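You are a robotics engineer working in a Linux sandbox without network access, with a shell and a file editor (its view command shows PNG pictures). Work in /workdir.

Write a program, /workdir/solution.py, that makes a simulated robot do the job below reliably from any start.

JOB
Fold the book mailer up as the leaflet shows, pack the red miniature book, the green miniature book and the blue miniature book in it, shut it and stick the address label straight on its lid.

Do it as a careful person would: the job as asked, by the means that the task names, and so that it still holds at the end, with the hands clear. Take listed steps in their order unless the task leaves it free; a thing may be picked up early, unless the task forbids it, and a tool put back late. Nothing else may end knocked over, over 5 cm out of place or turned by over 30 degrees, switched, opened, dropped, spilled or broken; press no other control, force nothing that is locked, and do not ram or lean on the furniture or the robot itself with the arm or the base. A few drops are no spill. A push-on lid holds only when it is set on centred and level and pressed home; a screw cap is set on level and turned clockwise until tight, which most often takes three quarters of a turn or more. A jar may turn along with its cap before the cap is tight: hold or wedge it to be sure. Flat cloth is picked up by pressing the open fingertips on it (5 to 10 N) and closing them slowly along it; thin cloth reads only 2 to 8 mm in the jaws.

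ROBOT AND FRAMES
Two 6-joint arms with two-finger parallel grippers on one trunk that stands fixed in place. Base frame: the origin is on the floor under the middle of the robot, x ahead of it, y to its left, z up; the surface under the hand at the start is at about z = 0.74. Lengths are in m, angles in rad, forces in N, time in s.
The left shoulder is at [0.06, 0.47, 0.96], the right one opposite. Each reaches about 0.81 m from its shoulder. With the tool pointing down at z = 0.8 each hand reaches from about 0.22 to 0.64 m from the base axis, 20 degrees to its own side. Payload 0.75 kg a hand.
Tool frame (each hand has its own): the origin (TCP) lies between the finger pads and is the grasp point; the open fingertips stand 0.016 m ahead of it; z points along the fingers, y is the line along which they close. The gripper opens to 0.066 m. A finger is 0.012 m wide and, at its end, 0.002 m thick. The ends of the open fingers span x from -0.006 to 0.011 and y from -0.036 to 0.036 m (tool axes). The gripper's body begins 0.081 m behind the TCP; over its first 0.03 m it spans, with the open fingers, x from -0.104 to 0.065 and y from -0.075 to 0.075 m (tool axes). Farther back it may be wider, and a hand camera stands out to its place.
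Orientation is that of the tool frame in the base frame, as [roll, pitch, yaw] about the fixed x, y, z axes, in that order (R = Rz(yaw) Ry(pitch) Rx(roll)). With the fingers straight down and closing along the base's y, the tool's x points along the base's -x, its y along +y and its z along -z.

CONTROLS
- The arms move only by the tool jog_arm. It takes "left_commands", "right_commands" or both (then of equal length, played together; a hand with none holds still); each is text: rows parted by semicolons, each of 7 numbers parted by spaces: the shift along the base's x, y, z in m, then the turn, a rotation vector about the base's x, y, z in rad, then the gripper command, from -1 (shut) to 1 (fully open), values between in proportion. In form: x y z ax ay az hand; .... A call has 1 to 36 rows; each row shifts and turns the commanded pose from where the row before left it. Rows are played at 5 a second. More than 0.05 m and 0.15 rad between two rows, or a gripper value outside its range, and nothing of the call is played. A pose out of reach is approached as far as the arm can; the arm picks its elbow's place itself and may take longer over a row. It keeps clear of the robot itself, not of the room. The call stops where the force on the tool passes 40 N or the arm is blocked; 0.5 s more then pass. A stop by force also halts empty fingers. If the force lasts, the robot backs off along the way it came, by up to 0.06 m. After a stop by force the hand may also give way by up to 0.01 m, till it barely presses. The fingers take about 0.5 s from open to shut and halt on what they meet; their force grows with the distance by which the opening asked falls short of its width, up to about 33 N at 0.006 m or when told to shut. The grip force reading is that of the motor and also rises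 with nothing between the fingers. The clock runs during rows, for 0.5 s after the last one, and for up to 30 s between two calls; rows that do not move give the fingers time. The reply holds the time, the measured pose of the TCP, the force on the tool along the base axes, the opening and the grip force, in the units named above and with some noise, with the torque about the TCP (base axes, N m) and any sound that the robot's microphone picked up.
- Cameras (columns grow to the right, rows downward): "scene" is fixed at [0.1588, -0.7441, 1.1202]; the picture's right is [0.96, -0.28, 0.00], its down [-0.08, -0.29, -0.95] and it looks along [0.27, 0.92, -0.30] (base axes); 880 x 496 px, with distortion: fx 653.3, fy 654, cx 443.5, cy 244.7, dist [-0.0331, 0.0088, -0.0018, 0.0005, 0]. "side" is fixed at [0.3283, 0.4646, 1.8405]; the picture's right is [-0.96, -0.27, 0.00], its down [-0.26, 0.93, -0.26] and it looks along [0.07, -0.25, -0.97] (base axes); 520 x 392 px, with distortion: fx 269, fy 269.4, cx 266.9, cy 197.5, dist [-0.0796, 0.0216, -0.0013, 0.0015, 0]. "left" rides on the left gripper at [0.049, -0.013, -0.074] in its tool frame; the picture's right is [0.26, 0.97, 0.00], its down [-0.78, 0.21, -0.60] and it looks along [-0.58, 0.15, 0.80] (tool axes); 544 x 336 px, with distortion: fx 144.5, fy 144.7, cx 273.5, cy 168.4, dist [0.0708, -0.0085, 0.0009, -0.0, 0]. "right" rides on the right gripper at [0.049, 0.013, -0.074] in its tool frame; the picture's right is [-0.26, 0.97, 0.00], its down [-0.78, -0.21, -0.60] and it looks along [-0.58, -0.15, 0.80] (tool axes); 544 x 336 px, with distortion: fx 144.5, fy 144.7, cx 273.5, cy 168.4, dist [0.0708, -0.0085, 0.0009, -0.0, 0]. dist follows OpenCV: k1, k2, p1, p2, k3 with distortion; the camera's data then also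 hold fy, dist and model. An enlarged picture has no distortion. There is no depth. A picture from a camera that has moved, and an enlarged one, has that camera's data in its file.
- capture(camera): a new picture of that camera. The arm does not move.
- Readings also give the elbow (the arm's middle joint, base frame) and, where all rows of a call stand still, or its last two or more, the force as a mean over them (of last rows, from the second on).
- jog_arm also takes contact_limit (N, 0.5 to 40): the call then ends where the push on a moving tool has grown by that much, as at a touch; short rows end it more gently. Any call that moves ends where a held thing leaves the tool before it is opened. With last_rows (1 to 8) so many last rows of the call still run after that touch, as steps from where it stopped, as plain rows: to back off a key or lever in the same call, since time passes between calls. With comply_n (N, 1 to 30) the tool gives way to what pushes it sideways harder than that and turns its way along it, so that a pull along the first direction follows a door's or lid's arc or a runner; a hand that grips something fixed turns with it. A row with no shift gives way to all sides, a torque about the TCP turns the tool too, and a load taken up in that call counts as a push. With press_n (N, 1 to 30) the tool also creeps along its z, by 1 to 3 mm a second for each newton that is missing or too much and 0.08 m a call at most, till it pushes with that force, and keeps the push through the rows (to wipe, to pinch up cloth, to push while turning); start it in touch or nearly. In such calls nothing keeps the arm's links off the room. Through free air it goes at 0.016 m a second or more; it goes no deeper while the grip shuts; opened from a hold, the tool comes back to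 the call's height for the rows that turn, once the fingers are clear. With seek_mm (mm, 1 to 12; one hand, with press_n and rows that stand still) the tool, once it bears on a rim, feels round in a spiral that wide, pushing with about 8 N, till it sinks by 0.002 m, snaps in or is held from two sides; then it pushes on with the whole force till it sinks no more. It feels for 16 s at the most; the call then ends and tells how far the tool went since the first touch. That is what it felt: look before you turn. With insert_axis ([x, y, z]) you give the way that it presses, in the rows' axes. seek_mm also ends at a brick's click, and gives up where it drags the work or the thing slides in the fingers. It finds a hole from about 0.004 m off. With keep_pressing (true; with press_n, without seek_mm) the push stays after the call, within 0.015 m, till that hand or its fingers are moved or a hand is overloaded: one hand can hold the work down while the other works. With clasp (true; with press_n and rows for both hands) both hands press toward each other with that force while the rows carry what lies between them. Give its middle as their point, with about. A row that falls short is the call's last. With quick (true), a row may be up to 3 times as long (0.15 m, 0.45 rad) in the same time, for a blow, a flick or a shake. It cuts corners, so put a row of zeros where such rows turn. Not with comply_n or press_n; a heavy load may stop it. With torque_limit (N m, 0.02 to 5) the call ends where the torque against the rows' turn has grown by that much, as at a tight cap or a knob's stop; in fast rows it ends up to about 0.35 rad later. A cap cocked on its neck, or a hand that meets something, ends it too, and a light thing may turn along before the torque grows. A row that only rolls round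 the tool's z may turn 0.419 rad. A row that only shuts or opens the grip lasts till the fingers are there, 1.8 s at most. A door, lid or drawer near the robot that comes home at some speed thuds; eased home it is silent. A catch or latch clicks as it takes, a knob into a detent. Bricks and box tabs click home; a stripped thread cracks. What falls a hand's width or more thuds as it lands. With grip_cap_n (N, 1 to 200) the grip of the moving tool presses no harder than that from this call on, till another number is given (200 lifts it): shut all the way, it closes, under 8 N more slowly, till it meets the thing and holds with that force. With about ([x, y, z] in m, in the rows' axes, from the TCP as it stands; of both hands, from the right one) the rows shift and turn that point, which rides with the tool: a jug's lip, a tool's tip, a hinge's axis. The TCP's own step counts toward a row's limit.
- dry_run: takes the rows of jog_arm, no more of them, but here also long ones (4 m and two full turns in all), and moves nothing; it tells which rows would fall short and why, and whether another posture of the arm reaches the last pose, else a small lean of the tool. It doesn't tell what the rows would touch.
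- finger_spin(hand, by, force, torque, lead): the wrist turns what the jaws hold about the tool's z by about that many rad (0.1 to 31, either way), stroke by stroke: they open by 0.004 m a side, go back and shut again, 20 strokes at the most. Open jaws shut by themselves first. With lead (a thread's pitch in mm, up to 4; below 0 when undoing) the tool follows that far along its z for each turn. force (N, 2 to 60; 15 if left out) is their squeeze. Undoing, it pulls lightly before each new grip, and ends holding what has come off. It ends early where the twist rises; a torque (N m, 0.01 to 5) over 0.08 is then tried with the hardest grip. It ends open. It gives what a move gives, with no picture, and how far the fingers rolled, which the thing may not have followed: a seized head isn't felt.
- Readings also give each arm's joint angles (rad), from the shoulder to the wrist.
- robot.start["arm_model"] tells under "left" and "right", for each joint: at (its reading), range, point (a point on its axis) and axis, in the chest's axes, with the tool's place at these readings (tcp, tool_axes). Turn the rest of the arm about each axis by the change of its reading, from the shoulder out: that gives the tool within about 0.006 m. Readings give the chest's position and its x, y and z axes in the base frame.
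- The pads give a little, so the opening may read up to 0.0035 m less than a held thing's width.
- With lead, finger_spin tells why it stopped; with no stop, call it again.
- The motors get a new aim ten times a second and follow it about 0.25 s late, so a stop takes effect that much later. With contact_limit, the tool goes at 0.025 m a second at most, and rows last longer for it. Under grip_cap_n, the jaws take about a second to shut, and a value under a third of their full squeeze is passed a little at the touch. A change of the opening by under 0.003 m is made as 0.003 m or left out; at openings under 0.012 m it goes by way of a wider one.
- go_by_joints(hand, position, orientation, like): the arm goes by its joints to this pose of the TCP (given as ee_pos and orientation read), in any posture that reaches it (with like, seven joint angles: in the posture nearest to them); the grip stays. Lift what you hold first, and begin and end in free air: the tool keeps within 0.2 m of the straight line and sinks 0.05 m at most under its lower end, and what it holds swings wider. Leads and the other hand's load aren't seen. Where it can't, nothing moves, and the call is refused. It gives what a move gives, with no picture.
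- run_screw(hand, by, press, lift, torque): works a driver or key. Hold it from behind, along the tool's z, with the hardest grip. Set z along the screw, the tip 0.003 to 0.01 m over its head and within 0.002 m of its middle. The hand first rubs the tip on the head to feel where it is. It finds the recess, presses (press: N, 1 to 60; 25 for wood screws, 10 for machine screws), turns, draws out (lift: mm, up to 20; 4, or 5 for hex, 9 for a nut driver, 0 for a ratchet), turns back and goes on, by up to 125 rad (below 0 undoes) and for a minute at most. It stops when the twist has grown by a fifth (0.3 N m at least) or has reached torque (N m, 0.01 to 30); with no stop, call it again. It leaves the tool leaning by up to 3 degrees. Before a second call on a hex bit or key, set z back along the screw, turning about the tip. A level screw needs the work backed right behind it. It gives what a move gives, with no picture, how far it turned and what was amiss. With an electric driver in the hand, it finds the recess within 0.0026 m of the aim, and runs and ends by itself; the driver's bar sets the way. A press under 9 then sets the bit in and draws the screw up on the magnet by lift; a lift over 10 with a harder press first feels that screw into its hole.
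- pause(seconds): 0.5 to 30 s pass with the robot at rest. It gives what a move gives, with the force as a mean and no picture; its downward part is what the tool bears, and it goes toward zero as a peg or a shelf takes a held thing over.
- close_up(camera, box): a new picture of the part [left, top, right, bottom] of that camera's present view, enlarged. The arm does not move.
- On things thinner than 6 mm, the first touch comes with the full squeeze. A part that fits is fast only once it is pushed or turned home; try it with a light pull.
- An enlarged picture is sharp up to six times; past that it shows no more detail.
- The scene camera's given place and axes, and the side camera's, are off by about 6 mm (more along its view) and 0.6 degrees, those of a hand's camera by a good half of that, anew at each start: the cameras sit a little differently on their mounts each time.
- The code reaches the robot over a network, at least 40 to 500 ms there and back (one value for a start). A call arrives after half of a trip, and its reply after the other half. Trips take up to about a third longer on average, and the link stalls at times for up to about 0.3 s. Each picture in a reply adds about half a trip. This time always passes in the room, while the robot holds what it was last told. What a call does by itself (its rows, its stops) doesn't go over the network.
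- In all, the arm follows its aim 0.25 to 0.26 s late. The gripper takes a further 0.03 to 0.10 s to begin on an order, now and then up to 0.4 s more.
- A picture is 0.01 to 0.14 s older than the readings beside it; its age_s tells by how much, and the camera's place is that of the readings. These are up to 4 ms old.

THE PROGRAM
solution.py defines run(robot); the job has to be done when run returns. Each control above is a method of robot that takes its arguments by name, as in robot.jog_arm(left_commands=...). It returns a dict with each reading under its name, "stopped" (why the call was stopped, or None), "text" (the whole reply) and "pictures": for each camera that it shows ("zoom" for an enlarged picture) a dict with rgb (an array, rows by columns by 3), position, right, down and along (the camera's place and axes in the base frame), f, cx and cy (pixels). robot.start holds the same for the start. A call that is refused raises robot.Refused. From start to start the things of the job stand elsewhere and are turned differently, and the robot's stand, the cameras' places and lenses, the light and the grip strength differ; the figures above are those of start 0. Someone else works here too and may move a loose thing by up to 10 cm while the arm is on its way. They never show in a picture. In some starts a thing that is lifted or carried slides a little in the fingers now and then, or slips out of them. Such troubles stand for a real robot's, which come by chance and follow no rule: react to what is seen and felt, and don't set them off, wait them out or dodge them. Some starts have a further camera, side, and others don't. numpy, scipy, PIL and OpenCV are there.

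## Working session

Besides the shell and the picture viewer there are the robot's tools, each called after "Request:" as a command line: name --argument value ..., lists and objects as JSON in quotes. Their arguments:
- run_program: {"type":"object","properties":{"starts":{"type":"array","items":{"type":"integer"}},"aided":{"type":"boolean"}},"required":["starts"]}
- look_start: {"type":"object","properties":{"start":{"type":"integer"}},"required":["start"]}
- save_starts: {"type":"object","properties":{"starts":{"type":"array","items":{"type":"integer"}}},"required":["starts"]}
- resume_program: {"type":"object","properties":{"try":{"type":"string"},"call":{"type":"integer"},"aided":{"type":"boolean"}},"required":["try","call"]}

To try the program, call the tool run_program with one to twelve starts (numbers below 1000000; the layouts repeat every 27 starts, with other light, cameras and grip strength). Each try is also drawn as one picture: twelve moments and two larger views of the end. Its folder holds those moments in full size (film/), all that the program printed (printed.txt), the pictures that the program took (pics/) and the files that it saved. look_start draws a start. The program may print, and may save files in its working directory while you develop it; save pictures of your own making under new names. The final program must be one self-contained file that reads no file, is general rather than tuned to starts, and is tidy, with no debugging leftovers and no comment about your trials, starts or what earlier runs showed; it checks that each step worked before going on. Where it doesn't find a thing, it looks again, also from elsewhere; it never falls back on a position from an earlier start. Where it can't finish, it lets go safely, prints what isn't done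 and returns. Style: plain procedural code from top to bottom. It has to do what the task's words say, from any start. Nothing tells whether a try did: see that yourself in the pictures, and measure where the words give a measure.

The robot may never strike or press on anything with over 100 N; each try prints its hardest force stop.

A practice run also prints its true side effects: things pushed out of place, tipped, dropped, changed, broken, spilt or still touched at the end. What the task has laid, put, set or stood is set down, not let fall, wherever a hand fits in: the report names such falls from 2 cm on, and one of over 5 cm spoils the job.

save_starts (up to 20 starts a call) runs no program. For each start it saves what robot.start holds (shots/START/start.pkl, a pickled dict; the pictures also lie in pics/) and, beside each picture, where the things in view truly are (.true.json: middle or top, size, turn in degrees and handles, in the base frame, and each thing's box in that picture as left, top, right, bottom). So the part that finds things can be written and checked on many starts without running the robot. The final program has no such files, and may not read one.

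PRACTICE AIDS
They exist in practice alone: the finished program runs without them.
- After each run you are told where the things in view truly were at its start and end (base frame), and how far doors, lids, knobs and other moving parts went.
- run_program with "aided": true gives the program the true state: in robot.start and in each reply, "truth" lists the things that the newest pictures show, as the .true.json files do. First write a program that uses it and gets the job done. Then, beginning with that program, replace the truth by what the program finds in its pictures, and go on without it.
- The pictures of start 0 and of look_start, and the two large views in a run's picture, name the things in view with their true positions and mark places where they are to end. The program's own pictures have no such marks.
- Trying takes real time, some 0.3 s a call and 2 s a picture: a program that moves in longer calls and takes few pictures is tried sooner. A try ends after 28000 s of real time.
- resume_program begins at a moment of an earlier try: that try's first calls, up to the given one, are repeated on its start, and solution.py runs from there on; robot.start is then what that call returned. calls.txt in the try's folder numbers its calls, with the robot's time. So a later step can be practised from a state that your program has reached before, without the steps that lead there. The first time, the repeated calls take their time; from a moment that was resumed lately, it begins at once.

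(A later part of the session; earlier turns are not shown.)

Request:
run_program --starts '[185,186,187,188,189,190,191,192,193,194,195,196]'

```text
start 185: the program ran to its end; ended at 1163 s after 638 calls; force stops 0; side effects: none; picture: runs/144_start185/film.png
truly, at the start (base frame, m): book mailer middle [0.298, 0.06, 0.741], turned -105.0 degrees; miniature book middle [0.476, 0.523, 0.76], turned -170.0 degrees; book mailer inside top [0.302, 0.058, 0.743], turned -105.0 degrees; miniature book middle [0.5, 0.418, 0.76], turned -167.0 degrees; miniature book middle [0.525, 0.313, 0.76], turned -164.0 degrees; address label middle [0.266, -0.337, 0.815], turned -81.0 degrees; book mailer right outer wall middle [0.262, -0.071, 0.741], turned to -0.0 degrees (shut 90.0, open 0.0); book mailer back wall middle [0.378, 0.037, 0.741], turned to -0.0 degrees (shut 90.0, open 0.0); book mailer front wall middle [0.218, 0.082, 0.741], turned to 0.0 degrees (shut 90.0, open 0.0); book mailer right back ear middle [0.344, -0.08, 0.741], turned to 0.0 degrees (shut 90.0, open 0.0); book mailer right front ear middle [0.187, -0.037, 0.741], turned to -0.0 degrees (shut 90.0, open 0.0); book mailer right wall top middle [0.253, -0.104, 0.741], turned to -0.0 degrees (shut 90.0, open 0.0); book mailer right inner wall middle [0.244, -0.137, 0.741], turned to -0.0 degrees (shut 90.0, open 0.0); book mailer lid middle [0.456, 0.016, 0.741], turned to -0.0 degrees (shut 90.0, open 0.0); book mailer right lid wing middle [0.426, -0.095, 0.741], turned to 0.0 degrees (shut 90.0, open 0.0); book mailer left outer wall middle [0.334, 0.19, 0.741], turned to -0.0 degrees (shut 90.0, open 0.0)
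truly, at the end (base frame, m): book mailer middle [0.416, 0.061, 0.741], turned -90.0 degrees; miniature book middle [0.418, 0.002, 0.751], turned 90.0 degrees; book mailer inside top [0.42, 0.061, 0.743], turned -90.0 degrees; miniature book middle [0.423, 0.112, 0.751], turned 86.0 degrees; miniature book middle [0.413, 0.057, 0.751], turned 89.0 degrees; address label middle [0.415, 0.054, 0.804], turned -87.0 degrees; book mailer left wall top middle [0.415, 0.161, 0.804], turned to 94.0 degrees (shut 90.0, open 0.0); book mailer right wall top middle [0.416, -0.039, 0.804], turned to 94.3 degrees (shut 90.0, open 0.0); book mailer left outer wall middle [0.415, 0.164, 0.773], turned to 89.6 degrees (shut 90.0, open 0.0); book mailer left lid wing middle [0.417, 0.153, 0.779], turned to 89.1 degrees (shut 90.0, open 0.0); book mailer right outer wall middle [0.416, -0.043, 0.773], turned to 89.6 degrees (shut 90.0, open 0.0); book mailer left front ear middle [0.386, 0.161, 0.772], turned to 89.4 degrees (shut 90.0, open 0.0); book mailer right lid wing middle [0.418, -0.031, 0.779], turned to 89.1 degrees (shut 90.0, open 0.0); book mailer right front ear middle [0.387, -0.039, 0.772], turned to 89.5 degrees (shut 90.0, open 0.0); book mailer left inner wall middle [0.415, 0.157, 0.773], turned to 85.3 degrees (shut 90.0, open 0.0); book mailer right inner wall middle [0.416, -0.035, 0.773], turned to 85.0 degrees (shut 90.0, open 0.0)
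truly, parts that move: book mailer right outer wall turns from 90 (shut) to 0 (open) degrees: -0 at the start, -0 to 90.5 on the way, 89.6 at the end; book mailer back wall turns from 90 (shut) to 0 (open) degrees: -0 at the start, -0 to 92 on the way, 91.1 at the end; book mailer front wall turns from 90 (shut) to 0 (open) degrees: 0 at the start, 0 to 160.4 on the way, 89.2 at the end; book mailer right back ear turns from 90 (shut) to 0 (open) degrees: 0 at the start, -70.1 to 172 on the way, 89.5 at the end; book mailer right front ear turns from 90 (shut) to 0 (open) degrees: -0 at the start, -75.5 to 172 on the way, 89.5 at the end; book mailer right wall top turns from 90 (shut) to 0 (open) degrees: -0 at the start, -0 to 98.7 on the way, 94.3 at the end; book mailer right inner wall turns from 90 (shut) to 0 (open) degrees: -0 at the start, -0 to 111 on the way, 85 at the end; book mailer lid turns from 90 (shut) to 0 (open) degrees: -0 at the start, -18.7 to 91.5 on the way, 91.5 at the end
raise the back wall
raise the front wall
bend the left wing back
fold the left back ear in
fold the left front ear in
raise the left wall
roll the left wall in
fold the right back ear in
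fold the right front ear in
raise the right wall
roll the right wall in
pack the red book
pack the green book
pack the blue book
fold the left wing in
fold the right wing in
shut the lid
stick the label on
done: the mailer is folded, packed, shut and labelled

start 186: the program ran to its end; ended at 1227 s after 666 calls; force stops 0; side effects: none; picture: runs/144_start186/film.png
truly, at the start (base frame, m): book mailer middle [0.313, 0.04, 0.741], turned -83.0 degrees; miniature book middle [0.442, 0.308, 0.76], turned -1.0 degrees; book mailer inside top [0.317, 0.041, 0.743], turned -83.0 degrees; miniature book middle [0.439, 0.416, 0.76], turned 2.0 degrees; miniature book middle [0.436, 0.524, 0.76], turned 5.0 degrees; address label middle [0.351, -0.313, 0.815], turned -109.0 degrees; book mailer front wall middle [0.231, 0.03, 0.741], turned to 0.0 degrees (shut 90.0, open 0.0); book mailer right front ear middle [0.247, -0.092, 0.741], turned to -0.0 degrees (shut 90.0, open 0.0); book mailer right outer wall middle [0.33, -0.094, 0.741], turned to -0.0 degrees (shut 90.0, open 0.0); book mailer back wall middle [0.395, 0.051, 0.741], turned to -0.0 degrees (shut 90.0, open 0.0); book mailer right wall top middle [0.334, -0.128, 0.741], turned to -0.0 degrees (shut 90.0, open 0.0); book mailer right back ear middle [0.409, -0.071, 0.741], turned to 0.0 degrees (shut 90.0, open 0.0); book board middle [0.439, 0.416, 0.746], turned 2.0 degrees; book mailer left front ear middle [0.216, 0.151, 0.741], turned to -0.0 degrees (shut 90.0, open 0.0); book mailer right inner wall middle [0.339, -0.162, 0.741], turned to -0.0 degrees (shut 90.0, open 0.0); book mailer left outer wall middle [0.296, 0.174, 0.741], turned to -0.0 degrees (shut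 90.0, open 0.0)
truly, at the end (base frame, m): book mailer middle [0.37, 0.077, 0.741], turned -96.0 degrees; book mailer inside top [0.374, 0.077, 0.743], turned -96.0 degrees; miniature book middle [0.372, 0.077, 0.751], turned -95.0 degrees; address label middle [0.369, 0.071, 0.804], turned -94.0 degrees; book mailer left wall top middle [0.379, 0.177, 0.805], turned to 89.8 degrees (shut 90.0, open 0.0); book mailer right wall top middle [0.36, -0.022, 0.804], turned to 94.7 degrees (shut 90.0, open 0.0); book mailer left outer wall middle [0.38, 0.18, 0.773], turned to 89.6 degrees (shut 90.0, open 0.0); book mailer left lid wing middle [0.38, 0.169, 0.779], turned to 89.1 degrees (shut 90.0, open 0.0); book mailer right outer wall middle [0.36, -0.026, 0.773], turned to 89.6 degrees (shut 90.0, open 0.0); book mailer left front ear middle [0.35, 0.18, 0.772], turned to 89.7 degrees (shut 90.0, open 0.0); book mailer right lid wing middle [0.362, -0.015, 0.779], turned to 89.0 degrees (shut 90.0, open 0.0); book mailer left inner wall middle [0.379, 0.173, 0.774], turned to 89.5 degrees (shut 90.0, open 0.0); book mailer right front ear middle [0.331, -0.02, 0.772], turned to 89.5 degrees (shut 90.0, open 0.0); book mailer right inner wall middle [0.36, -0.019, 0.773], turned to 84.6 degrees (shut 90.0, open 0.0); book mailer left back ear middle [0.407, 0.174, 0.771], turned to 89.6 degrees (shut 90.0, open 0.0); book mailer right back ear middle [0.388, -0.025, 0.771], turned to 89.5 degrees (shut 90.0, open 0.0)
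truly, parts that move: book mailer front wall turns from 90 (shut) to 0 (open) degrees: 0 at the start, 0 to 160 on the way, 89.2 at the end; book mailer right front ear turns from 90 (shut) to 0 (open) degrees: -0 at the start, -74.2 to 172 on the way, 89.5 at the end; book mailer right outer wall turns from 90 (shut) to 0 (open) degrees: -0 at the start, -0 to 90.5 on the way, 89.6 at the end; book mailer back wall turns from 90 (shut) to 0 (open) degrees: -0 at the start, -0 to 121 on the way, 91.2 at the end; book mailer right wall top turns from 90 (shut) to 0 (open) degrees: -0 at the start, -0 to 98.8 on the way, 94.7 at the end; book mailer right back ear turns from 90 (shut) to 0 (open) degrees: 0 at the start, -64.3 to 172 on the way, 89.5 at the end; book mailer left front ear turns from 90 (shut) to 0 (open) degrees: -0 at the start, -74.2 to 172 on the way, 89.7 at the end; book mailer right inner wall turns from 90 (shut) to 0 (open) degrees: -0 at the start, -0 to 109.9 on the way, 84.6 at the end
raise the back wall
raise the front wall
bend the left wing back
fold the left back ear in
fold the left front ear in
raise the left wall
raise the left wall
roll the left wall in
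fold the right back ear in
fold the right front ear in
raise the right wall
roll the right wall in
pack the red book
pack the green book
pack the blue book
fold the left wing in
fold the right wing in
fold the right wing in
shut the lid
stick the label on
done: the mailer is folded, packed, shut and labelled

start 187: the program ran to its end; ended at 1173 s after 656 calls; force stops 0; side effects: none; picture: runs/144_start187/film.png
truly, at the start (base frame, m): book mailer middle [0.283, 0.057, 0.741], turned -111.0 degrees; miniature book middle [0.376, 0.473, 0.76], turned -98.0 degrees; book mailer inside top [0.287, 0.055, 0.743], turned -111.0 degrees; miniature book middle [0.484, 0.463, 0.76], turned -95.0 degrees; miniature book middle [0.591, 0.453, 0.76], turned -92.0 degrees; address label middle [0.312, -0.28, 0.815], turned -116.0 degrees; book mailer back wall middle [0.36, 0.027, 0.741], turned to -0.0 degrees (shut 90.0, open 0.0); book mailer front wall middle [0.206, 0.087, 0.741], turned to 0.0 degrees (shut 90.0, open 0.0); book mailer right outer wall middle [0.234, -0.069, 0.741], turned to -0.0 degrees (shut 90.0, open 0.0); book mailer right back ear middle [0.314, -0.087, 0.741], turned to 0.0 degrees (shut 90.0, open 0.0); book mailer right front ear middle [0.162, -0.028, 0.741], turned to -0.0 degrees (shut 90.0, open 0.0); book mailer right wall top middle [0.221, -0.101, 0.741], turned to -0.0 degrees (shut 90.0, open 0.0); book mailer left outer wall middle [0.332, 0.183, 0.741], turned to -0.0 degrees (shut 90.0, open 0.0); book mailer lid middle [0.436, -0.003, 0.741], turned to -0.0 degrees (shut 90.0, open 0.0); book mailer left back ear middle [0.403, 0.141, 0.741], turned to 0.0 degrees (shut 90.0, open 0.0);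 book mailer left front ear middle [0.251, 0.201, 0.741], turned to -0.0 degrees (shut 90.0, open 0.0)
truly, at the end (base frame, m): book mailer middle [0.39, 0.088, 0.741], turned -92.0 degrees; miniature book middle [0.389, 0.03, 0.751], turned 87.0 degrees; book mailer inside top [0.394, 0.088, 0.743], turned -92.0 degrees; miniature book middle [0.396, 0.143, 0.751], turned 84.0 degrees; miniature book middle [0.389, 0.088, 0.751], turned 87.0 degrees; address label middle [0.393, 0.076, 0.804], turned -89.0 degrees; book mailer left wall top middle [0.393, 0.188, 0.804], turned to 90.8 degrees (shut 90.0, open 0.0); book mailer right wall top middle [0.386, -0.012, 0.804], turned to 94.0 degrees (shut 90.0, open 0.0); book mailer left outer wall middle [0.393, 0.191, 0.773], turned to 89.6 degrees (shut 90.0, open 0.0); book mailer left lid wing middle [0.394, 0.18, 0.779], turned to 89.1 degrees (shut 90.0, open 0.0); book mailer left front ear middle [0.364, 0.189, 0.772], turned to 89.5 degrees (shut 90.0, open 0.0); book mailer left inner wall middle [0.393, 0.184, 0.774], turned to 88.6 degrees (shut 90.0, open 0.0); book mailer right outer wall middle [0.386, -0.015, 0.773], turned to 89.6 degrees (shut 90.0, open 0.0); book mailer right lid wing middle [0.388, -0.004, 0.779], turned to 89.1 degrees (shut 90.0, open 0.0); book mailer right front ear middle [0.357, -0.011, 0.772], turned to 89.8 degrees (shut 90.0, open 0.0); book mailer left back ear middle [0.421, 0.187, 0.771], turned to 89.5 degrees (shut 90.0, open 0.0)
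truly, parts that move: book mailer back wall turns from 90 (shut) to 0 (open) degrees: -0 at the start, -0 to 92.5 on the way, 91.2 at the end; book mailer front wall turns from 90 (shut) to 0 (open) degrees: 0 at the start, 0 to 160.4 on the way, 89.2 at the end; book mailer right outer wall turns from 90 (shut) to 0 (open) degrees: -0 at the start, -0.7 to 90.5 on the way, 89.6 at the end; book mailer right back ear turns from 90 (shut) to 0 (open) degrees: 0 at the start, -49.9 to 172 on the way, 89.9 at the end; book mailer right front ear turns from 90 (shut) to 0 (open) degrees: -0 at the start, -75.6 to 172 on the way, 89.8 at the end; book mailer right wall top turns from 90 (shut) to 0 (open) degrees: -0 at the start, -0.4 to 98.9 on the way, 94 at the end; book mailer left outer wall turns from 90 (shut) to 0 (open) degrees: -0 at the start, -0 to 90.5 on the way, 89.6 at the end; book mailer lid turns from 90 (shut) to 0 (open) degrees: -0 at the start, -13.9 to 91.5 on the way, 91.5 at the end
raise the back wall
raise the front wall
fold the left back ear in
fold the left front ear in
raise the left wall
roll the left wall in
bend the right wing back
fold the right back ear in
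fold the right front ear in
raise the right wall
roll the right wall in
pack the red book
pack the green book
pack the blue book
fold the left wing in
fold the right wing in
shut the lid
stick the label on
done: the mailer is folded, packed, shut and labelled

start 188: the program ran to its end; ended at 1291 s after 632 calls; force stops 0; side effects: none; picture: runs/144_start188/film.png
truly, at the start (base frame, m): book mailer middle [0.292, 0.034, 0.741], turned -121.0 degrees; miniature book middle [0.391, 0.351, 0.76], turned -32.0 degrees; book mailer inside top [0.296, 0.032, 0.743], turned -121.0 degrees; miniature book middle [0.442, 0.446, 0.76], turned -29.0 degrees; miniature book middle [0.494, 0.541, 0.76], turned -26.0 degrees; address label middle [0.349, -0.331, 0.815], turned -111.0 degrees; book mailer back wall middle [0.364, -0.008, 0.741], turned to -0.0 degrees (shut 90.0, open 0.0); book mailer right outer wall middle [0.223, -0.081, 0.741], turned to -0.0 degrees (shut 90.0, open 0.0); book mailer right back ear middle [0.3, -0.113, 0.741], turned to 0.0 degrees (shut 90.0, open 0.0); book mailer front wall middle [0.221, 0.077, 0.741], turned to 0.0 degrees (shut 90.0, open 0.0); book mailer right wall top middle [0.205, -0.111, 0.741], turned to -0.0 degrees (shut 90.0, open 0.0); book mailer right front ear middle [0.16, -0.029, 0.741], turned to -0.0 degrees (shut 90.0, open 0.0); book mailer lid middle [0.434, -0.05, 0.741], turned to -0.0 degrees (shut 90.0, open 0.0); book mailer right lid wing middle [0.375, -0.149, 0.741], turned to 0.0 degrees (shut 90.0, open 0.0); book mailer right inner wall middle [0.188, -0.141, 0.741], turned to -0.0 degrees (shut 90.0, open 0.0); book mailer left back ear middle [0.425, 0.098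, 0.741], turned to 0.0 degrees (shut 90.0, open 0.0)
truly, at the end (base frame, m): book mailer middle [0.396, 0.074, 0.741], turned -92.0 degrees; miniature book middle [0.394, 0.019, 0.751], turned 88.0 degrees; book mailer inside top [0.4, 0.073, 0.743], turned -92.0 degrees; miniature book middle [0.399, 0.131, 0.751], turned 86.0 degrees; miniature book middle [0.393, 0.074, 0.751], turned -92.0 degrees; address label middle [0.394, 0.066, 0.804], turned -92.0 degrees; book mailer left wall top middle [0.4, 0.174, 0.804], turned to 93.1 degrees (shut 90.0, open 0.0); book mailer right wall top middle [0.391, -0.026, 0.805], turned to 83.0 degrees (shut 90.0, open 0.0); book mailer left outer wall middle [0.4, 0.177, 0.773], turned to 89.6 degrees (shut 90.0, open 0.0); book mailer left lid wing middle [0.401, 0.166, 0.779], turned to 89.1 degrees (shut 90.0, open 0.0); book mailer left front ear middle [0.371, 0.175, 0.772], turned to 89.5 degrees (shut 90.0, open 0.0); book mailer left inner wall middle [0.4, 0.17, 0.773], turned to 86.2 degrees (shut 90.0, open 0.0); book mailer right outer wall middle [0.391, -0.03, 0.773], turned to 89.6 degrees (shut 90.0, open 0.0); book mailer right lid wing middle [0.393, -0.019, 0.779], turned to 89.2 degrees (shut 90.0, open 0.0); book mailer right inner wall middle [0.391, -0.023, 0.775], turned to 96.3 degrees (shut 90.0, open 0.0); book mailer left back ear middle [0.428, 0.172, 0.771], turned to 89.5 degrees (shut 90.0, open 0.0)
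truly, parts that move: book mailer back wall turns from 90 (shut) to 0 (open) degrees: -0 at the start, -0 to 92.7 on the way, 91.2 at the end; book mailer right outer wall turns from 90 (shut) to 0 (open) degrees: -0 at the start, -0 to 90.5 on the way, 89.6 at the end; book mailer right back ear turns from 90 (shut) to 0 (open) degrees: 0 at the start, -61.1 to 172 on the way, 89.8 at the end; book mailer front wall turns from 90 (shut) to 0 (open) degrees: 0 at the start, 0 to 160.4 on the way, 89.2 at the end; book mailer right wall top turns from 90 (shut) to 0 (open) degrees: -0 at the start, -0 to 99 on the way, 83 at the end; book mailer right front ear turns from 90 (shut) to 0 (open) degrees: -0 at the start, -75.6 to 172 on the way, 89.9 at the end; book mailer lid turns from 90 (shut) to 0 (open) degrees: -0 at the start, -13 to 91.5 on the way, 91.5 at the end; book mailer right lid wing turns from 90 (shut) to 0 (open) degrees: 0 at the start, -47.9 to 172 on the way, 89.2 at the end
raise the back wall
raise the front wall
bend the left wing back
fold the left back ear in
fold the left front ear in
raise the left wall
roll the left wall in
fold the right back ear in
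fold the right front ear in
raise the right wall
roll the right wall in
pack the red book
pack the green book
pack the blue book
fold the left wing in
fold the right wing in
shut the lid
stick the label on
done: the mailer is folded, packed, shut and labelled

start 189: the program ran to its end; ended at 1145 s after 646 calls; force stops 0; side effects: none; picture: runs/144_start189/film.png
truly, at the start (base frame, m): book mailer middle [0.327, 0.038, 0.741], turned -117.0 degrees; miniature book middle [0.472, 0.387, 0.76], turned 3.0 degrees; book mailer inside top [0.33, 0.036, 0.743], turned -117.0 degrees; miniature book middle [0.462, 0.494, 0.76], turned 6.0 degrees; miniature book middle [0.451, 0.602, 0.76], turned 9.0 degrees; address label middle [0.397, -0.266, 0.815], turned -104.0 degrees; book mailer front wall middle [0.253, 0.075, 0.741], turned to 0.0 degrees (shut 90.0, open 0.0); book mailer right front ear middle [0.199, -0.035, 0.741], turned to -0.0 degrees (shut 90.0, open 0.0); book mailer right outer wall middle [0.266, -0.082, 0.741], turned to -0.0 degrees (shut 90.0, open 0.0); book mailer back wall middle [0.401, 0.001, 0.741], turned to -0.0 degrees (shut 90.0, open 0.0); book mailer right wall top middle [0.25, -0.114, 0.741], turned to -0.0 degrees (shut 90.0, open 0.0); book mailer right back ear middle [0.345, -0.108, 0.741], turned to 0.0 degrees (shut 90.0, open 0.0); book mailer right inner wall middle [0.235, -0.144, 0.741], turned to -0.0 degrees (shut 90.0, open 0.0); book mailer left front ear middle [0.309, 0.184, 0.741], turned to -0.0 degrees (shut 90.0, open 0.0); book board middle [0.462, 0.494, 0.746], turned 6.0 degrees; book mailer left outer wall middle [0.387, 0.159, 0.741], turned to -0.0 degrees (shut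 90.0, open 0.0)
truly, at the end (base frame, m): book mailer middle [0.361, 0.095, 0.741], turned -89.0 degrees; miniature book middle [0.364, 0.038, 0.751], turned -88.0 degrees; miniature book middle [0.365, 0.148, 0.751], turned -91.0 degrees; miniature book middle [0.359, 0.092, 0.751], turned -88.0 degrees; address label middle [0.363, 0.088, 0.804], turned -87.0 degrees; book mailer left wall top middle [0.359, 0.196, 0.804], turned to 93.8 degrees (shut 90.0, open 0.0); book mailer right wall top middle [0.364, -0.005, 0.804], turned to 94.7 degrees (shut 90.0, open 0.0); book mailer left outer wall middle [0.359, 0.199, 0.773], turned to 89.6 degrees (shut 90.0, open 0.0); book mailer left lid wing middle [0.361, 0.188, 0.779], turned to 89.1 degrees (shut 90.0, open 0.0); book mailer left front ear middle [0.33, 0.195, 0.772], turned to 89.5 degrees (shut 90.0, open 0.0); book mailer left inner wall middle [0.359, 0.192, 0.773], turned to 85.5 degrees (shut 90.0, open 0.0); book mailer right outer wall middle [0.364, -0.008, 0.773], turned to 89.6 degrees (shut 90.0, open 0.0); book mailer right lid wing middle [0.365, 0.003, 0.779], turned to 89.1 degrees (shut 90.0, open 0.0); book mailer right front ear middle [0.335, -0.005, 0.772], turned to 89.5 degrees (shut 90.0, open 0.0); book mailer right inner wall middle [0.364, -0.001, 0.773], turned to 84.6 degrees (shut 90.0, open 0.0); book mailer left back ear middle [0.387, 0.196, 0.771], turned to 89.5 degrees (shut 90.0, open 0.0)
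truly, parts that move: book mailer front wall turns from 90 (shut) to 0 (open) degrees: 0 at the start, 0 to 160.2 on the way, 89.2 at the end; book mailer right front ear turns from 90 (shut) to 0 (open) degrees: -0 at the start, -74.8 to 172 on the way, 89.5 at the end; book mailer right outer wall turns from 90 (shut) to 0 (open) degrees: -0 at the start, -0 to 90.5 on the way, 89.6 at the end; book mailer back wall turns from 90 (shut) to 0 (open) degrees: -0 at the start, -0 to 92.5 on the way, 91.2 at the end; book mailer right wall top turns from 90 (shut) to 0 (open) degrees: -0 at the start, -0.4 to 98.8 on the way, 94.7 at the end; book mailer right back ear turns from 90 (shut) to 0 (open) degrees: 0 at the start, -52.2 to 172 on the way, 89.5 at the end; book mailer right inner wall turns from 90 (shut) to 0 (open) degrees: -0 at the start, -0 to 110.6 on the way, 84.6 at the end; book mailer left front ear turns from 90 (shut) to 0 (open) degrees: -0 at the start, -74.8 to 172 on the way, 89.5 at the end
raise the back wall
raise the front wall
fold the left back ear in
fold the left front ear in
raise the left wall
roll the left wall in
bend the right wing back
fold the right back ear in
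fold the right front ear in
raise the right wall
roll the right wall in
pack the red book
trying to pack the red book: the book is not in the hand
pack the red book
pack the green book
pack the blue book
fold the left wing in
fold the right wing in
shut the lid
stick the label on
done: the mailer is folded, packed, shut and labelled

start 190: the program ran to its end; ended at 1308 s after 654 calls; force stops 0; side effects: none; picture: runs/144_start190/film.png
truly, at the start (base frame, m): book mailer middle [0.299, 0.062, 0.741], turned -113.0 degrees; miniature book middle [0.384, 0.587, 0.76], turned -166.0 degrees; book mailer inside top [0.302, 0.06, 0.743], turned -113.0 degrees; miniature book middle [0.415, 0.484, 0.76], turned -163.0 degrees; miniature book middle [0.446, 0.38, 0.76], turned -160.0 degrees; address label middle [0.335, -0.321, 0.815], turned -54.0 degrees; book mailer back wall middle [0.375, 0.03, 0.741], turned to -0.0 degrees (shut 90.0, open 0.0); book mailer right back ear middle [0.326, -0.083, 0.741], turned to 0.0 degrees (shut 90.0, open 0.0); book mailer lid middle [0.45, -0.002, 0.741], turned to -0.0 degrees (shut 90.0, open 0.0); book board middle [0.415, 0.484, 0.746], turned -163.0 degrees; book mailer right lid wing middle [0.405, -0.108, 0.741], turned to 0.0 degrees (shut 90.0, open 0.0); book mailer right outer wall middle [0.246, -0.063, 0.741], turned to -0.0 degrees (shut 90.0, open 0.0); book mailer right wall top middle [0.233, -0.095, 0.741], turned to -0.0 degrees (shut 90.0, open 0.0); book mailer front wall middle [0.222, 0.094, 0.741], turned to 0.0 degrees (shut 90.0, open 0.0); book mailer left back ear middle [0.421, 0.143, 0.741], turned to 0.0 degrees (shut 90.0, open 0.0); book mailer tuck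 flap middle [0.522, -0.032, 0.741], turned to -0.0 degrees (shut 90.0, open 0.0)
truly, at the end (base frame, m): book mailer middle [0.36, 0.095, 0.741], turned -90.0 degrees; miniature book middle [0.365, 0.042, 0.751], turned 91.0 degrees; book mailer inside top [0.364, 0.095, 0.743], turned -90.0 degrees; miniature book middle [0.369, 0.15, 0.751], turned 91.0 degrees; miniature book middle [0.364, 0.096, 0.751], turned 91.0 degrees; address label middle [0.361, 0.086, 0.804], turned -90.0 degrees; book mailer left wall top middle [0.36, 0.196, 0.804], turned to 94.5 degrees (shut 90.0, open 0.0); book mailer right wall top middle [0.36, -0.005, 0.805], turned to 84.5 degrees (shut 90.0, open 0.0); book mailer left outer wall middle [0.36, 0.199, 0.773], turned to 89.6 degrees (shut 90.0, open 0.0); book mailer left lid wing middle [0.362, 0.188, 0.779], turned to 89.1 degrees (shut 90.0, open 0.0); book mailer left front ear middle [0.331, 0.196, 0.772], turned to 89.5 degrees (shut 90.0, open 0.0); book mailer left inner wall middle [0.36, 0.192, 0.773], turned to 84.8 degrees (shut 90.0, open 0.0); book mailer right outer wall middle [0.36, -0.008, 0.773], turned to 89.6 degrees (shut 90.0, open 0.0); book mailer right lid wing middle [0.362, 0.003, 0.779], turned to 89.2 degrees (shut 90.0, open 0.0); book mailer right front ear middle [0.331, -0.004, 0.772], turned to 90.0 degrees (shut 90.0, open 0.0); book mailer right inner wall middle [0.36, -0.001, 0.774], turned to 94.8 degrees (shut 90.0, open 0.0)
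truly, parts that move: book mailer back wall turns from 90 (shut) to 0 (open) degrees: -0 at the start, -0 to 92.7 on the way, 91.2 at the end; book mailer right back ear turns from 90 (shut) to 0 (open) degrees: 0 at the start, -58.1 to 172 on the way, 90.1 at the end; book mailer lid turns from 90 (shut) to 0 (open) degrees: -0 at the start, -19.2 to 91.5 on the way, 91.5 at the end; book mailer right lid wing turns from 90 (shut) to 0 (open) degrees: 0 at the start, -15 to 172 on the way, 89.2 at the end; book mailer right outer wall turns from 90 (shut) to 0 (open) degrees: -0 at the start, -0 to 90.5 on the way, 89.6 at the end; book mailer right wall top turns from 90 (shut) to 0 (open) degrees: -0 at the start, -0.5 to 99 on the way, 84.5 at the end; book mailer front wall turns from 90 (shut) to 0 (open) degrees: 0 at the start, 0 to 158.5 on the way, 89.2 at the end; book mailer left back ear turns from 90 (shut) to 0 (open) degrees: 0 at the start, -72.9 to 172 on the way, 89.5 at the end
raise the back wall
raise the front wall
fold the left back ear in
fold the left front ear in
raise the left wall
roll the left wall in
bend the right wing back
fold the right back ear in
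fold the right front ear in
raise the right wall
roll the right wall in
pack the red book
pack the green book
pack the blue book
fold the left wing in
fold the right wing in
shut the lid
stick the label on
done: the mailer is folded, packed, shut and labelled

start 191: the program ran to its end; ended at 1311 s after 672 calls; force stops 0; side effects: none; picture: runs/144_start191/film.png
truly, at the start (base frame, m): book mailer middle [0.378, 0.107, 0.741], turned -117.0 degrees; miniature book middle [0.508, 0.493, 0.76], turned -131.0 degrees; book mailer inside top [0.382, 0.105, 0.743], turned -117.0 degrees; miniature book middle [0.594, 0.427, 0.76], turned -128.0 degrees; miniature book middle [0.68, 0.361, 0.76], turned -125.0 degrees; address label middle [0.358, -0.295, 0.815], turned -88.0 degrees; book mailer right outer wall middle [0.316, -0.013, 0.741], turned to -0.0 degrees (shut 90.0, open 0.0); book mailer right back ear middle [0.395, -0.039, 0.741], turned to 0.0 degrees (shut 90.0, open 0.0); book mailer right wall top middle [0.3, -0.044, 0.741], turned to -0.0 degrees (shut 90.0, open 0.0); book mailer right inner wall middle [0.285, -0.074, 0.741], turned to -0.0 degrees (shut 90.0, open 0.0); book mailer right front ear middle [0.25, 0.035, 0.741], turned to -0.0 degrees (shut 90.0, open 0.0); book mailer right lid wing middle [0.471, -0.071, 0.741], turned to 0.0 degrees (shut 90.0, open 0.0); book mailer back wall middle [0.452, 0.069, 0.741], turned to -0.0 degrees (shut 90.0, open 0.0); book mailer front wall middle [0.305, 0.145, 0.741], turned to 0.0 degrees (shut 90.0, open 0.0); book mailer lid middle [0.524, 0.031, 0.741], turned to -0.0 degrees (shut 90.0, open 0.0); label feeder middle [0.401, -0.294, 0.777], turned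 -88.0 degrees
truly, at the end (base frame, m): book mailer middle [0.368, 0.1, 0.741], turned -89.0 degrees; miniature book middle [0.369, 0.043, 0.751], turned 89.0 degrees; book mailer inside top [0.372, 0.1, 0.743], turned -89.0 degrees; miniature book middle [0.374, 0.154, 0.751], turned -90.0 degrees; miniature book middle [0.372, 0.097, 0.751], turned -92.0 degrees; address label middle [0.369, 0.092, 0.804], turned -86.0 degrees; book mailer left wall top middle [0.366, 0.2, 0.805], turned to 83.6 degrees (shut 90.0, open 0.0); book mailer right wall top middle [0.371, 0.0, 0.804], turned to 94.7 degrees (shut 90.0, open 0.0); book mailer left outer wall middle [0.366, 0.203, 0.773], turned to 89.6 degrees (shut 90.0, open 0.0); book mailer left lid wing middle [0.368, 0.192, 0.779], turned to 89.1 degrees (shut 90.0, open 0.0); book mailer left front ear middle [0.337, 0.199, 0.772], turned to 89.5 degrees (shut 90.0, open 0.0); book mailer right outer wall middle [0.371, -0.004, 0.773], turned to 89.6 degrees (shut 90.0, open 0.0); book mailer left inner wall middle [0.366, 0.196, 0.775], turned to 95.7 degrees (shut 90.0, open 0.0); book mailer right lid wing middle [0.372, 0.007, 0.779], turned to 89.1 degrees (shut 90.0, open 0.0); book mailer right front ear middle [0.342, -0.001, 0.772], turned to 89.5 degrees (shut 90.0, open 0.0); book mailer right inner wall middle [0.371, 0.003, 0.773], turned to 84.6 degrees (shut 90.0, open 0.0)
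truly, parts that move: book mailer right outer wall turns from 90 (shut) to 0 (open) degrees: -0 at the start, -0 to 90.5 on the way, 89.6 at the end; book mailer right back ear turns from 90 (shut) to 0 (open) degrees: 0 at the start, -59.5 to 172 on the way, 89.5 at the end; book mailer right wall top turns from 90 (shut) to 0 (open) degrees: -0 at the start, -0 to 98.8 on the way, 94.7 at the end; book mailer right inner wall turns from 90 (shut) to 0 (open) degrees: -0 at the start, -0 to 111.1 on the way, 84.6 at the end; book mailer right front ear turns from 90 (shut) to 0 (open) degrees: -0 at the start, -76.9 to 172 on the way, 89.5 at the end; book mailer right lid wing turns from 90 (shut) to 0 (open) degrees: 0 at the start, -44.3 to 172 on the way, 89.1 at the end; book mailer back wall turns from 90 (shut) to 0 (open) degrees: -0 at the start, -0 to 91.7 on the way, 91.2 at the end; book mailer front wall turns from 90 (shut) to 0 (open) degrees: 0 at the start, 0 to 160.8 on the way, 89.2 at the end
raise the back wall
raise the front wall
bend the left wing back
fold the left back ear in
fold the left front ear in
raise the left wall
roll the left wall in
fold the right back ear in
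fold the right front ear in
raise the right wall
roll the right wall in
pack the red book
pack the green book
pack the blue book
fold the left wing in
fold the right wing in
fold the right wing in
shut the lid
stick the label on
done: the mailer is folded, packed, shut and labelled

start 192: the program ran to its end; ended at 1303 s after 646 calls; force stops 0; side effects: none; picture: runs/144_start192/film.png
truly, at the start (base frame, m): book mailer middle [0.316, 0.017, 0.741], turned -103.0 degrees; miniature book middle [0.381, 0.541, 0.76], turned -170.0 degrees; book mailer inside top [0.32, 0.016, 0.743], turned -103.0 degrees; miniature book middle [0.406, 0.436, 0.76], turned -167.0 degrees; miniature book middle [0.43, 0.331, 0.76], turned -164.0 degrees; address label middle [0.35, -0.328, 0.815], turned -105.0 degrees; book mailer back wall middle [0.398, -0.001, 0.741], turned to -0.0 degrees (shut 90.0, open 0.0); book mailer right back ear middle [0.369, -0.12, 0.741], turned to 0.0 degrees (shut 90.0, open 0.0); book mailer right outer wall middle [0.287, -0.114, 0.741], turned to -0.0 degrees (shut 90.0, open 0.0); book mailer lid middle [0.477, -0.018, 0.741], turned to -0.0 degrees (shut 90.0, open 0.0); book mailer right wall top middle [0.279, -0.148, 0.741], turned to -0.0 degrees (shut 90.0, open 0.0); book mailer right lid wing middle [0.452, -0.131, 0.741], turned to 0.0 degrees (shut 90.0, open 0.0); book mailer front wall middle [0.236, 0.035, 0.741], turned to 0.0 degrees (shut 90.0, open 0.0); book mailer right front ear middle [0.21, -0.084, 0.741], turned to -0.0 degrees (shut 90.0, open 0.0); book mailer right inner wall middle [0.272, -0.182, 0.741], turned to -0.0 degrees (shut 90.0, open 0.0); book mailer left back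 ear middle [0.423, 0.119, 0.741], turned to 0.0 degrees (shut 90.0, open 0.0)
truly, at the end (base frame, m): book mailer middle [0.382, 0.089, 0.741], turned -91.0 degrees; miniature book middle [0.383, 0.031, 0.751], turned 89.0 degrees; book mailer inside top [0.386, 0.089, 0.743], turned -91.0 degrees; miniature book middle [0.389, 0.141, 0.751], turned 86.0 degrees; miniature book middle [0.386, 0.086, 0.751], turned -92.0 degrees; address label middle [0.383, 0.082, 0.804], turned -88.0 degrees; book mailer left wall top middle [0.383, 0.189, 0.805], turned to 89.5 degrees (shut 90.0, open 0.0); book mailer right wall top middle [0.381, -0.011, 0.804], turned to 94.7 degrees (shut 90.0, open 0.0); book mailer left outer wall middle [0.383, 0.192, 0.773], turned to 89.6 degrees (shut 90.0, open 0.0); book mailer left lid wing middle [0.384, 0.181, 0.779], turned to 89.1 degrees (shut 90.0, open 0.0); book mailer left front ear middle [0.354, 0.189, 0.772], turned to 89.4 degrees (shut 90.0, open 0.0); book mailer left inner wall middle [0.383, 0.185, 0.774], turned to 89.9 degrees (shut 90.0, open 0.0); book mailer right outer wall middle [0.381, -0.015, 0.773], turned to 89.6 degrees (shut 90.0, open 0.0); book mailer right lid wing middle [0.382, -0.003, 0.779], turned to 89.4 degrees (shut 90.0, open 0.0); book mailer left back ear middle [0.411, 0.189, 0.771], turned to 89.5 degrees (shut 90.0, open 0.0); book mailer right front ear middle [0.351, -0.011, 0.772], turned to 89.9 degrees (shut 90.0, open 0.0)
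truly, parts that move: book mailer back wall turns from 90 (shut) to 0 (open) degrees: -0 at the start, -0 to 91.3 on the way, 91.2 at the end; book mailer right back ear turns from 90 (shut) to 0 (open) degrees: 0 at the start, -61.5 to 172 on the way, 90 at the end; book mailer right outer wall turns from 90 (shut) to 0 (open) degrees: -0 at the start, -0.1 to 90.5 on the way, 89.6 at the end; book mailer lid turns from 90 (shut) to 0 (open) degrees: -0 at the start, -13.5 to 91.5 on the way, 91.5 at the end; book mailer right wall top turns from 90 (shut) to 0 (open) degrees: -0 at the start, -0 to 99.1 on the way, 94.7 at the end; book mailer right lid wing turns from 90 (shut) to 0 (open) degrees: 0 at the start, -48.8 to 172 on the way, 89.4 at the end; book mailer front wall turns from 90 (shut) to 0 (open) degrees: 0 at the start, 0 to 161 on the way, 89.2 at the end; book mailer right front ear turns from 90 (shut) to 0 (open) degrees: -0 at the start, -77.5 to 172 on the way, 89.9 at the end
raise the back wall
raise the front wall
bend the left wing back
fold the left back ear in
fold the left front ear in
raise the left wall
roll the left wall in
fold the right back ear in
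fold the right front ear in
raise the right wall
roll the right wall in
pack the red book
pack the green book
pack the blue book
fold the left wing in
fold the right wing in
shut the lid
stick the label on
done: the mailer is folded, packed, shut and labelled

start 193: the program ran to its end; ended at 1172 s after 665 calls; force stops 0; side effects: none; picture: runs/144_start193/film.png
truly, at the start (base frame, m): book mailer middle [0.381, -0.025, 0.741], turned -89.0 degrees; miniature book middle [0.543, 0.475, 0.76], turned -153.0 degrees; book mailer inside top [0.385, -0.025, 0.743], turned -89.0 degrees; miniature book middle [0.597, 0.381, 0.76], turned -150.0 degrees; miniature book middle [0.651, 0.287, 0.76], turned -147.0 degrees; address label middle [0.384, -0.332, 0.815], turned -123.0 degrees; book mailer front wall middle [0.298, -0.027, 0.741], turned to 0.0 degrees (shut 90.0, open 0.0); book mailer right front ear middle [0.302, -0.149, 0.741], turned to -0.0 degrees (shut 90.0, open 0.0); book mailer left inner wall middle [0.377, 0.179, 0.741], turned to -0.0 degrees (shut 90.0, open 0.0); book mailer left wall top middle [0.378, 0.145, 0.741], turned to -0.0 degrees (shut 90.0, open 0.0); book mailer right outer wall middle [0.384, -0.16, 0.741], turned to -0.0 degrees (shut 90.0, open 0.0); book mailer left front ear middle [0.297, 0.096, 0.741], turned to -0.0 degrees (shut 90.0, open 0.0); book mailer left outer wall middle [0.379, 0.11, 0.741], turned to -0.0 degrees (shut 90.0, open 0.0); book mailer right wall top middle [0.384, -0.195, 0.741], turned to -0.0 degrees (shut 90.0, open 0.0); book mailer back wall middle [0.464, -0.024, 0.741], turned to -0.0 degrees (shut 90.0, open 0.0); book mailer right inner wall middle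 [0.385, -0.229, 0.741], turned to -0.0 degrees (shut 90.0, open 0.0)
truly, at the end (base frame, m): book mailer middle [0.383, 0.095, 0.741], turned -89.0 degrees; miniature book middle [0.385, 0.038, 0.751], turned 90.0 degrees; book mailer inside top [0.387, 0.095, 0.743], turned -89.0 degrees; miniature book middle [0.39, 0.15, 0.751], turned -87.0 degrees; miniature book middle [0.384, 0.092, 0.751], turned -89.0 degrees; address label middle [0.383, 0.087, 0.804], turned -87.0 degrees; book mailer right wall top middle [0.385, -0.006, 0.804], turned to 94.4 degrees (shut 90.0, open 0.0); book mailer left wall top middle [0.381, 0.195, 0.804], turned to 94.4 degrees (shut 90.0, open 0.0); book mailer right outer wall middle [0.385, -0.009, 0.773], turned to 89.6 degrees (shut 90.0, open 0.0); book mailer right lid wing middle [0.386, 0.002, 0.779], turned to 89.1 degrees (shut 90.0, open 0.0); book mailer right front ear middle [0.356, -0.006, 0.772], turned to 89.5 degrees (shut 90.0, open 0.0); book mailer left outer wall middle [0.381, 0.198, 0.773], turned to 89.6 degrees (shut 90.0, open 0.0); book mailer right inner wall middle [0.385, -0.002, 0.773], turned to 84.9 degrees (shut 90.0, open 0.0); book mailer left lid wing middle [0.383, 0.187, 0.779], turned to 89.0 degrees (shut 90.0, open 0.0); book mailer left front ear middle [0.352, 0.194, 0.772], turned to 89.5 degrees (shut 90.0, open 0.0); book mailer left inner wall middle [0.382, 0.191, 0.773], turned to 84.9 degrees (shut 90.0, open 0.0)
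truly, parts that move: book mailer front wall turns from 90 (shut) to 0 (open) degrees: 0 at the start, 0 to 160.8 on the way, 89.2 at the end; book mailer right front ear turns from 90 (shut) to 0 (open) degrees: -0 at the start, -76.9 to 172 on the way, 89.5 at the end; book mailer left inner wall turns from 90 (shut) to 0 (open) degrees: -0 at the start, -0 to 113.4 on the way, 84.9 at the end; book mailer left wall top turns from 90 (shut) to 0 (open) degrees: -0 at the start, -0.4 to 98.6 on the way, 94.4 at the end; book mailer right outer wall turns from 90 (shut) to 0 (open) degrees: -0 at the start, -0.3 to 90.5 on the way, 89.6 at the end; book mailer left front ear turns from 90 (shut) to 0 (open) degrees: -0 at the start, -76.9 to 172 on the way, 89.5 at the end; book mailer left outer wall turns from 90 (shut) to 0 (open) degrees: -0 at the start, -0.7 to 90.7 on the way, 89.6 at the end; book mailer right wall top turns from 90 (shut) to 0 (open) degrees: -0 at the start, -0.3 to 98.8 on the way, 94.4 at the end
raise the back wall
raise the front wall
bend the left wing back
crease the back wall
fold the left back ear in
fold the left front ear in
raise the left wall
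roll the left wall in
fold the right back ear in
fold the right front ear in
raise the right wall
roll the right wall in
pack the red book
pack the green book
pack the blue book
fold the left wing in
fold the right wing in
shut the lid
stick the label on
done: the mailer is folded, packed, shut and labelled

start 194: the program ran to its end; ended at 1123 s after 656 calls; force stops 0; side effects: none; picture: runs/144_start194/film.png
truly, at the start (base frame, m): book mailer middle [0.307, 0.048, 0.741], turned -121.0 degrees; miniature book middle [0.54, 0.433, 0.76], turned 91.0 degrees; book mailer inside top [0.311, 0.046, 0.743], turned -121.0 degrees; miniature book middle [0.432, 0.426, 0.76], turned 94.0 degrees; miniature book middle [0.324, 0.42, 0.76], turned 97.0 degrees; address label middle [0.324, -0.312, 0.815], turned -63.0 degrees; book mailer right outer wall middle [0.238, -0.068, 0.741], turned to -0.0 degrees (shut 90.0, open 0.0); book mailer back wall middle [0.379, 0.006, 0.741], turned to -0.0 degrees (shut 90.0, open 0.0); book mailer right back ear middle [0.315, -0.099, 0.741], turned to 0.0 degrees (shut 90.0, open 0.0); book mailer front wall middle [0.236, 0.09, 0.741], turned to 0.0 degrees (shut 90.0, open 0.0); book mailer right front ear middle [0.175, -0.016, 0.741], turned to -0.0 degrees (shut 90.0, open 0.0); book mailer right wall top middle [0.221, -0.098, 0.741], turned to -0.0 degrees (shut 90.0, open 0.0); book board middle [0.432, 0.426, 0.746], turned 94.0 degrees; book mailer left inner wall middle [0.411, 0.223, 0.741], turned to -0.0 degrees (shut 90.0, open 0.0); book mailer right inner wall middle [0.203, -0.127, 0.741], turned to -0.0 degrees (shut 90.0, open 0.0); book mailer left wall top middle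 [0.394, 0.194, 0.741], turned to -0.0 degrees (shut 90.0, open 0.0)
truly, at the end (base frame, m): book mailer middle [0.348, 0.093, 0.741], turned -94.0 degrees; miniature book middle [0.344, 0.037, 0.751], turned -95.0 degrees; book mailer inside top [0.352, 0.093, 0.743], turned -94.0 degrees; miniature book middle [0.359, 0.147, 0.751], turned -96.0 degrees; miniature book middle [0.348, 0.092, 0.751], turned -94.0 degrees; address label middle [0.348, 0.088, 0.804], turned -94.0 degrees; book mailer left wall top middle [0.355, 0.193, 0.804], turned to 94.5 degrees (shut 90.0, open 0.0); book mailer right wall top middle [0.341, -0.007, 0.804], turned to 94.7 degrees (shut 90.0, open 0.0); book mailer left outer wall middle [0.355, 0.197, 0.773], turned to 89.6 degrees (shut 90.0, open 0.0); book mailer left lid wing middle [0.356, 0.185, 0.779], turned to 89.1 degrees (shut 90.0, open 0.0); book mailer left front ear middle [0.326, 0.195, 0.772], turned to 89.5 degrees (shut 90.0, open 0.0); book mailer right outer wall middle [0.341, -0.01, 0.773], turned to 89.6 degrees (shut 90.0, open 0.0); book mailer left inner wall middle [0.355, 0.19, 0.773], turned to 84.8 degrees (shut 90.0, open 0.0); book mailer right lid wing middle [0.343, 0.001, 0.779], turned to 89.0 degrees (shut 90.0, open 0.0); book mailer right front ear middle [0.312, -0.004, 0.772], turned to 89.5 degrees (shut 90.0, open 0.0); book mailer right inner wall middle [0.341, -0.003, 0.773], turned to 84.6 degrees (shut 90.0, open 0.0)
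truly, parts that move: book mailer right outer wall turns from 90 (shut) to 0 (open) degrees: -0 at the start, -0 to 90.5 on the way, 89.6 at the end; book mailer back wall turns from 90 (shut) to 0 (open) degrees: -0 at the start, -0 to 92.6 on the way, 91.2 at the end; book mailer right back ear turns from 90 (shut) to 0 (open) degrees: 0 at the start, -57.9 to 172 on the way, 89.5 at the end; book mailer front wall turns from 90 (shut) to 0 (open) degrees: 0 at the start, 0 to 160.9 on the way, 89.2 at the end; book mailer right front ear turns from 90 (shut) to 0 (open) degrees: -0 at the start, -77 to 172 on the way, 89.5 at the end; book mailer right wall top turns from 90 (shut) to 0 (open) degrees: -0 at the start, -0.4 to 99 on the way, 94.7 at the end; book mailer left inner wall turns from 90 (shut) to 0 (open) degrees: -0 at the start, -0 to 109.5 on the way, 84.8 at the end; book mailer right inner wall turns from 90 (shut) to 0 (open) degrees: -0 at the start, -0 to 109.2 on the way, 84.6 at the end
raise the back wall
raise the front wall
fold the left back ear in
fold the left front ear in
raise the left wall
roll the left wall in
bend the right wing back
fold the right back ear in
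fold the right front ear in
raise the right wall
roll the right wall in
pack the red book
pack the green book
pack the blue book
fold the left wing in
fold the right wing in
fold the right wing in
shut the lid
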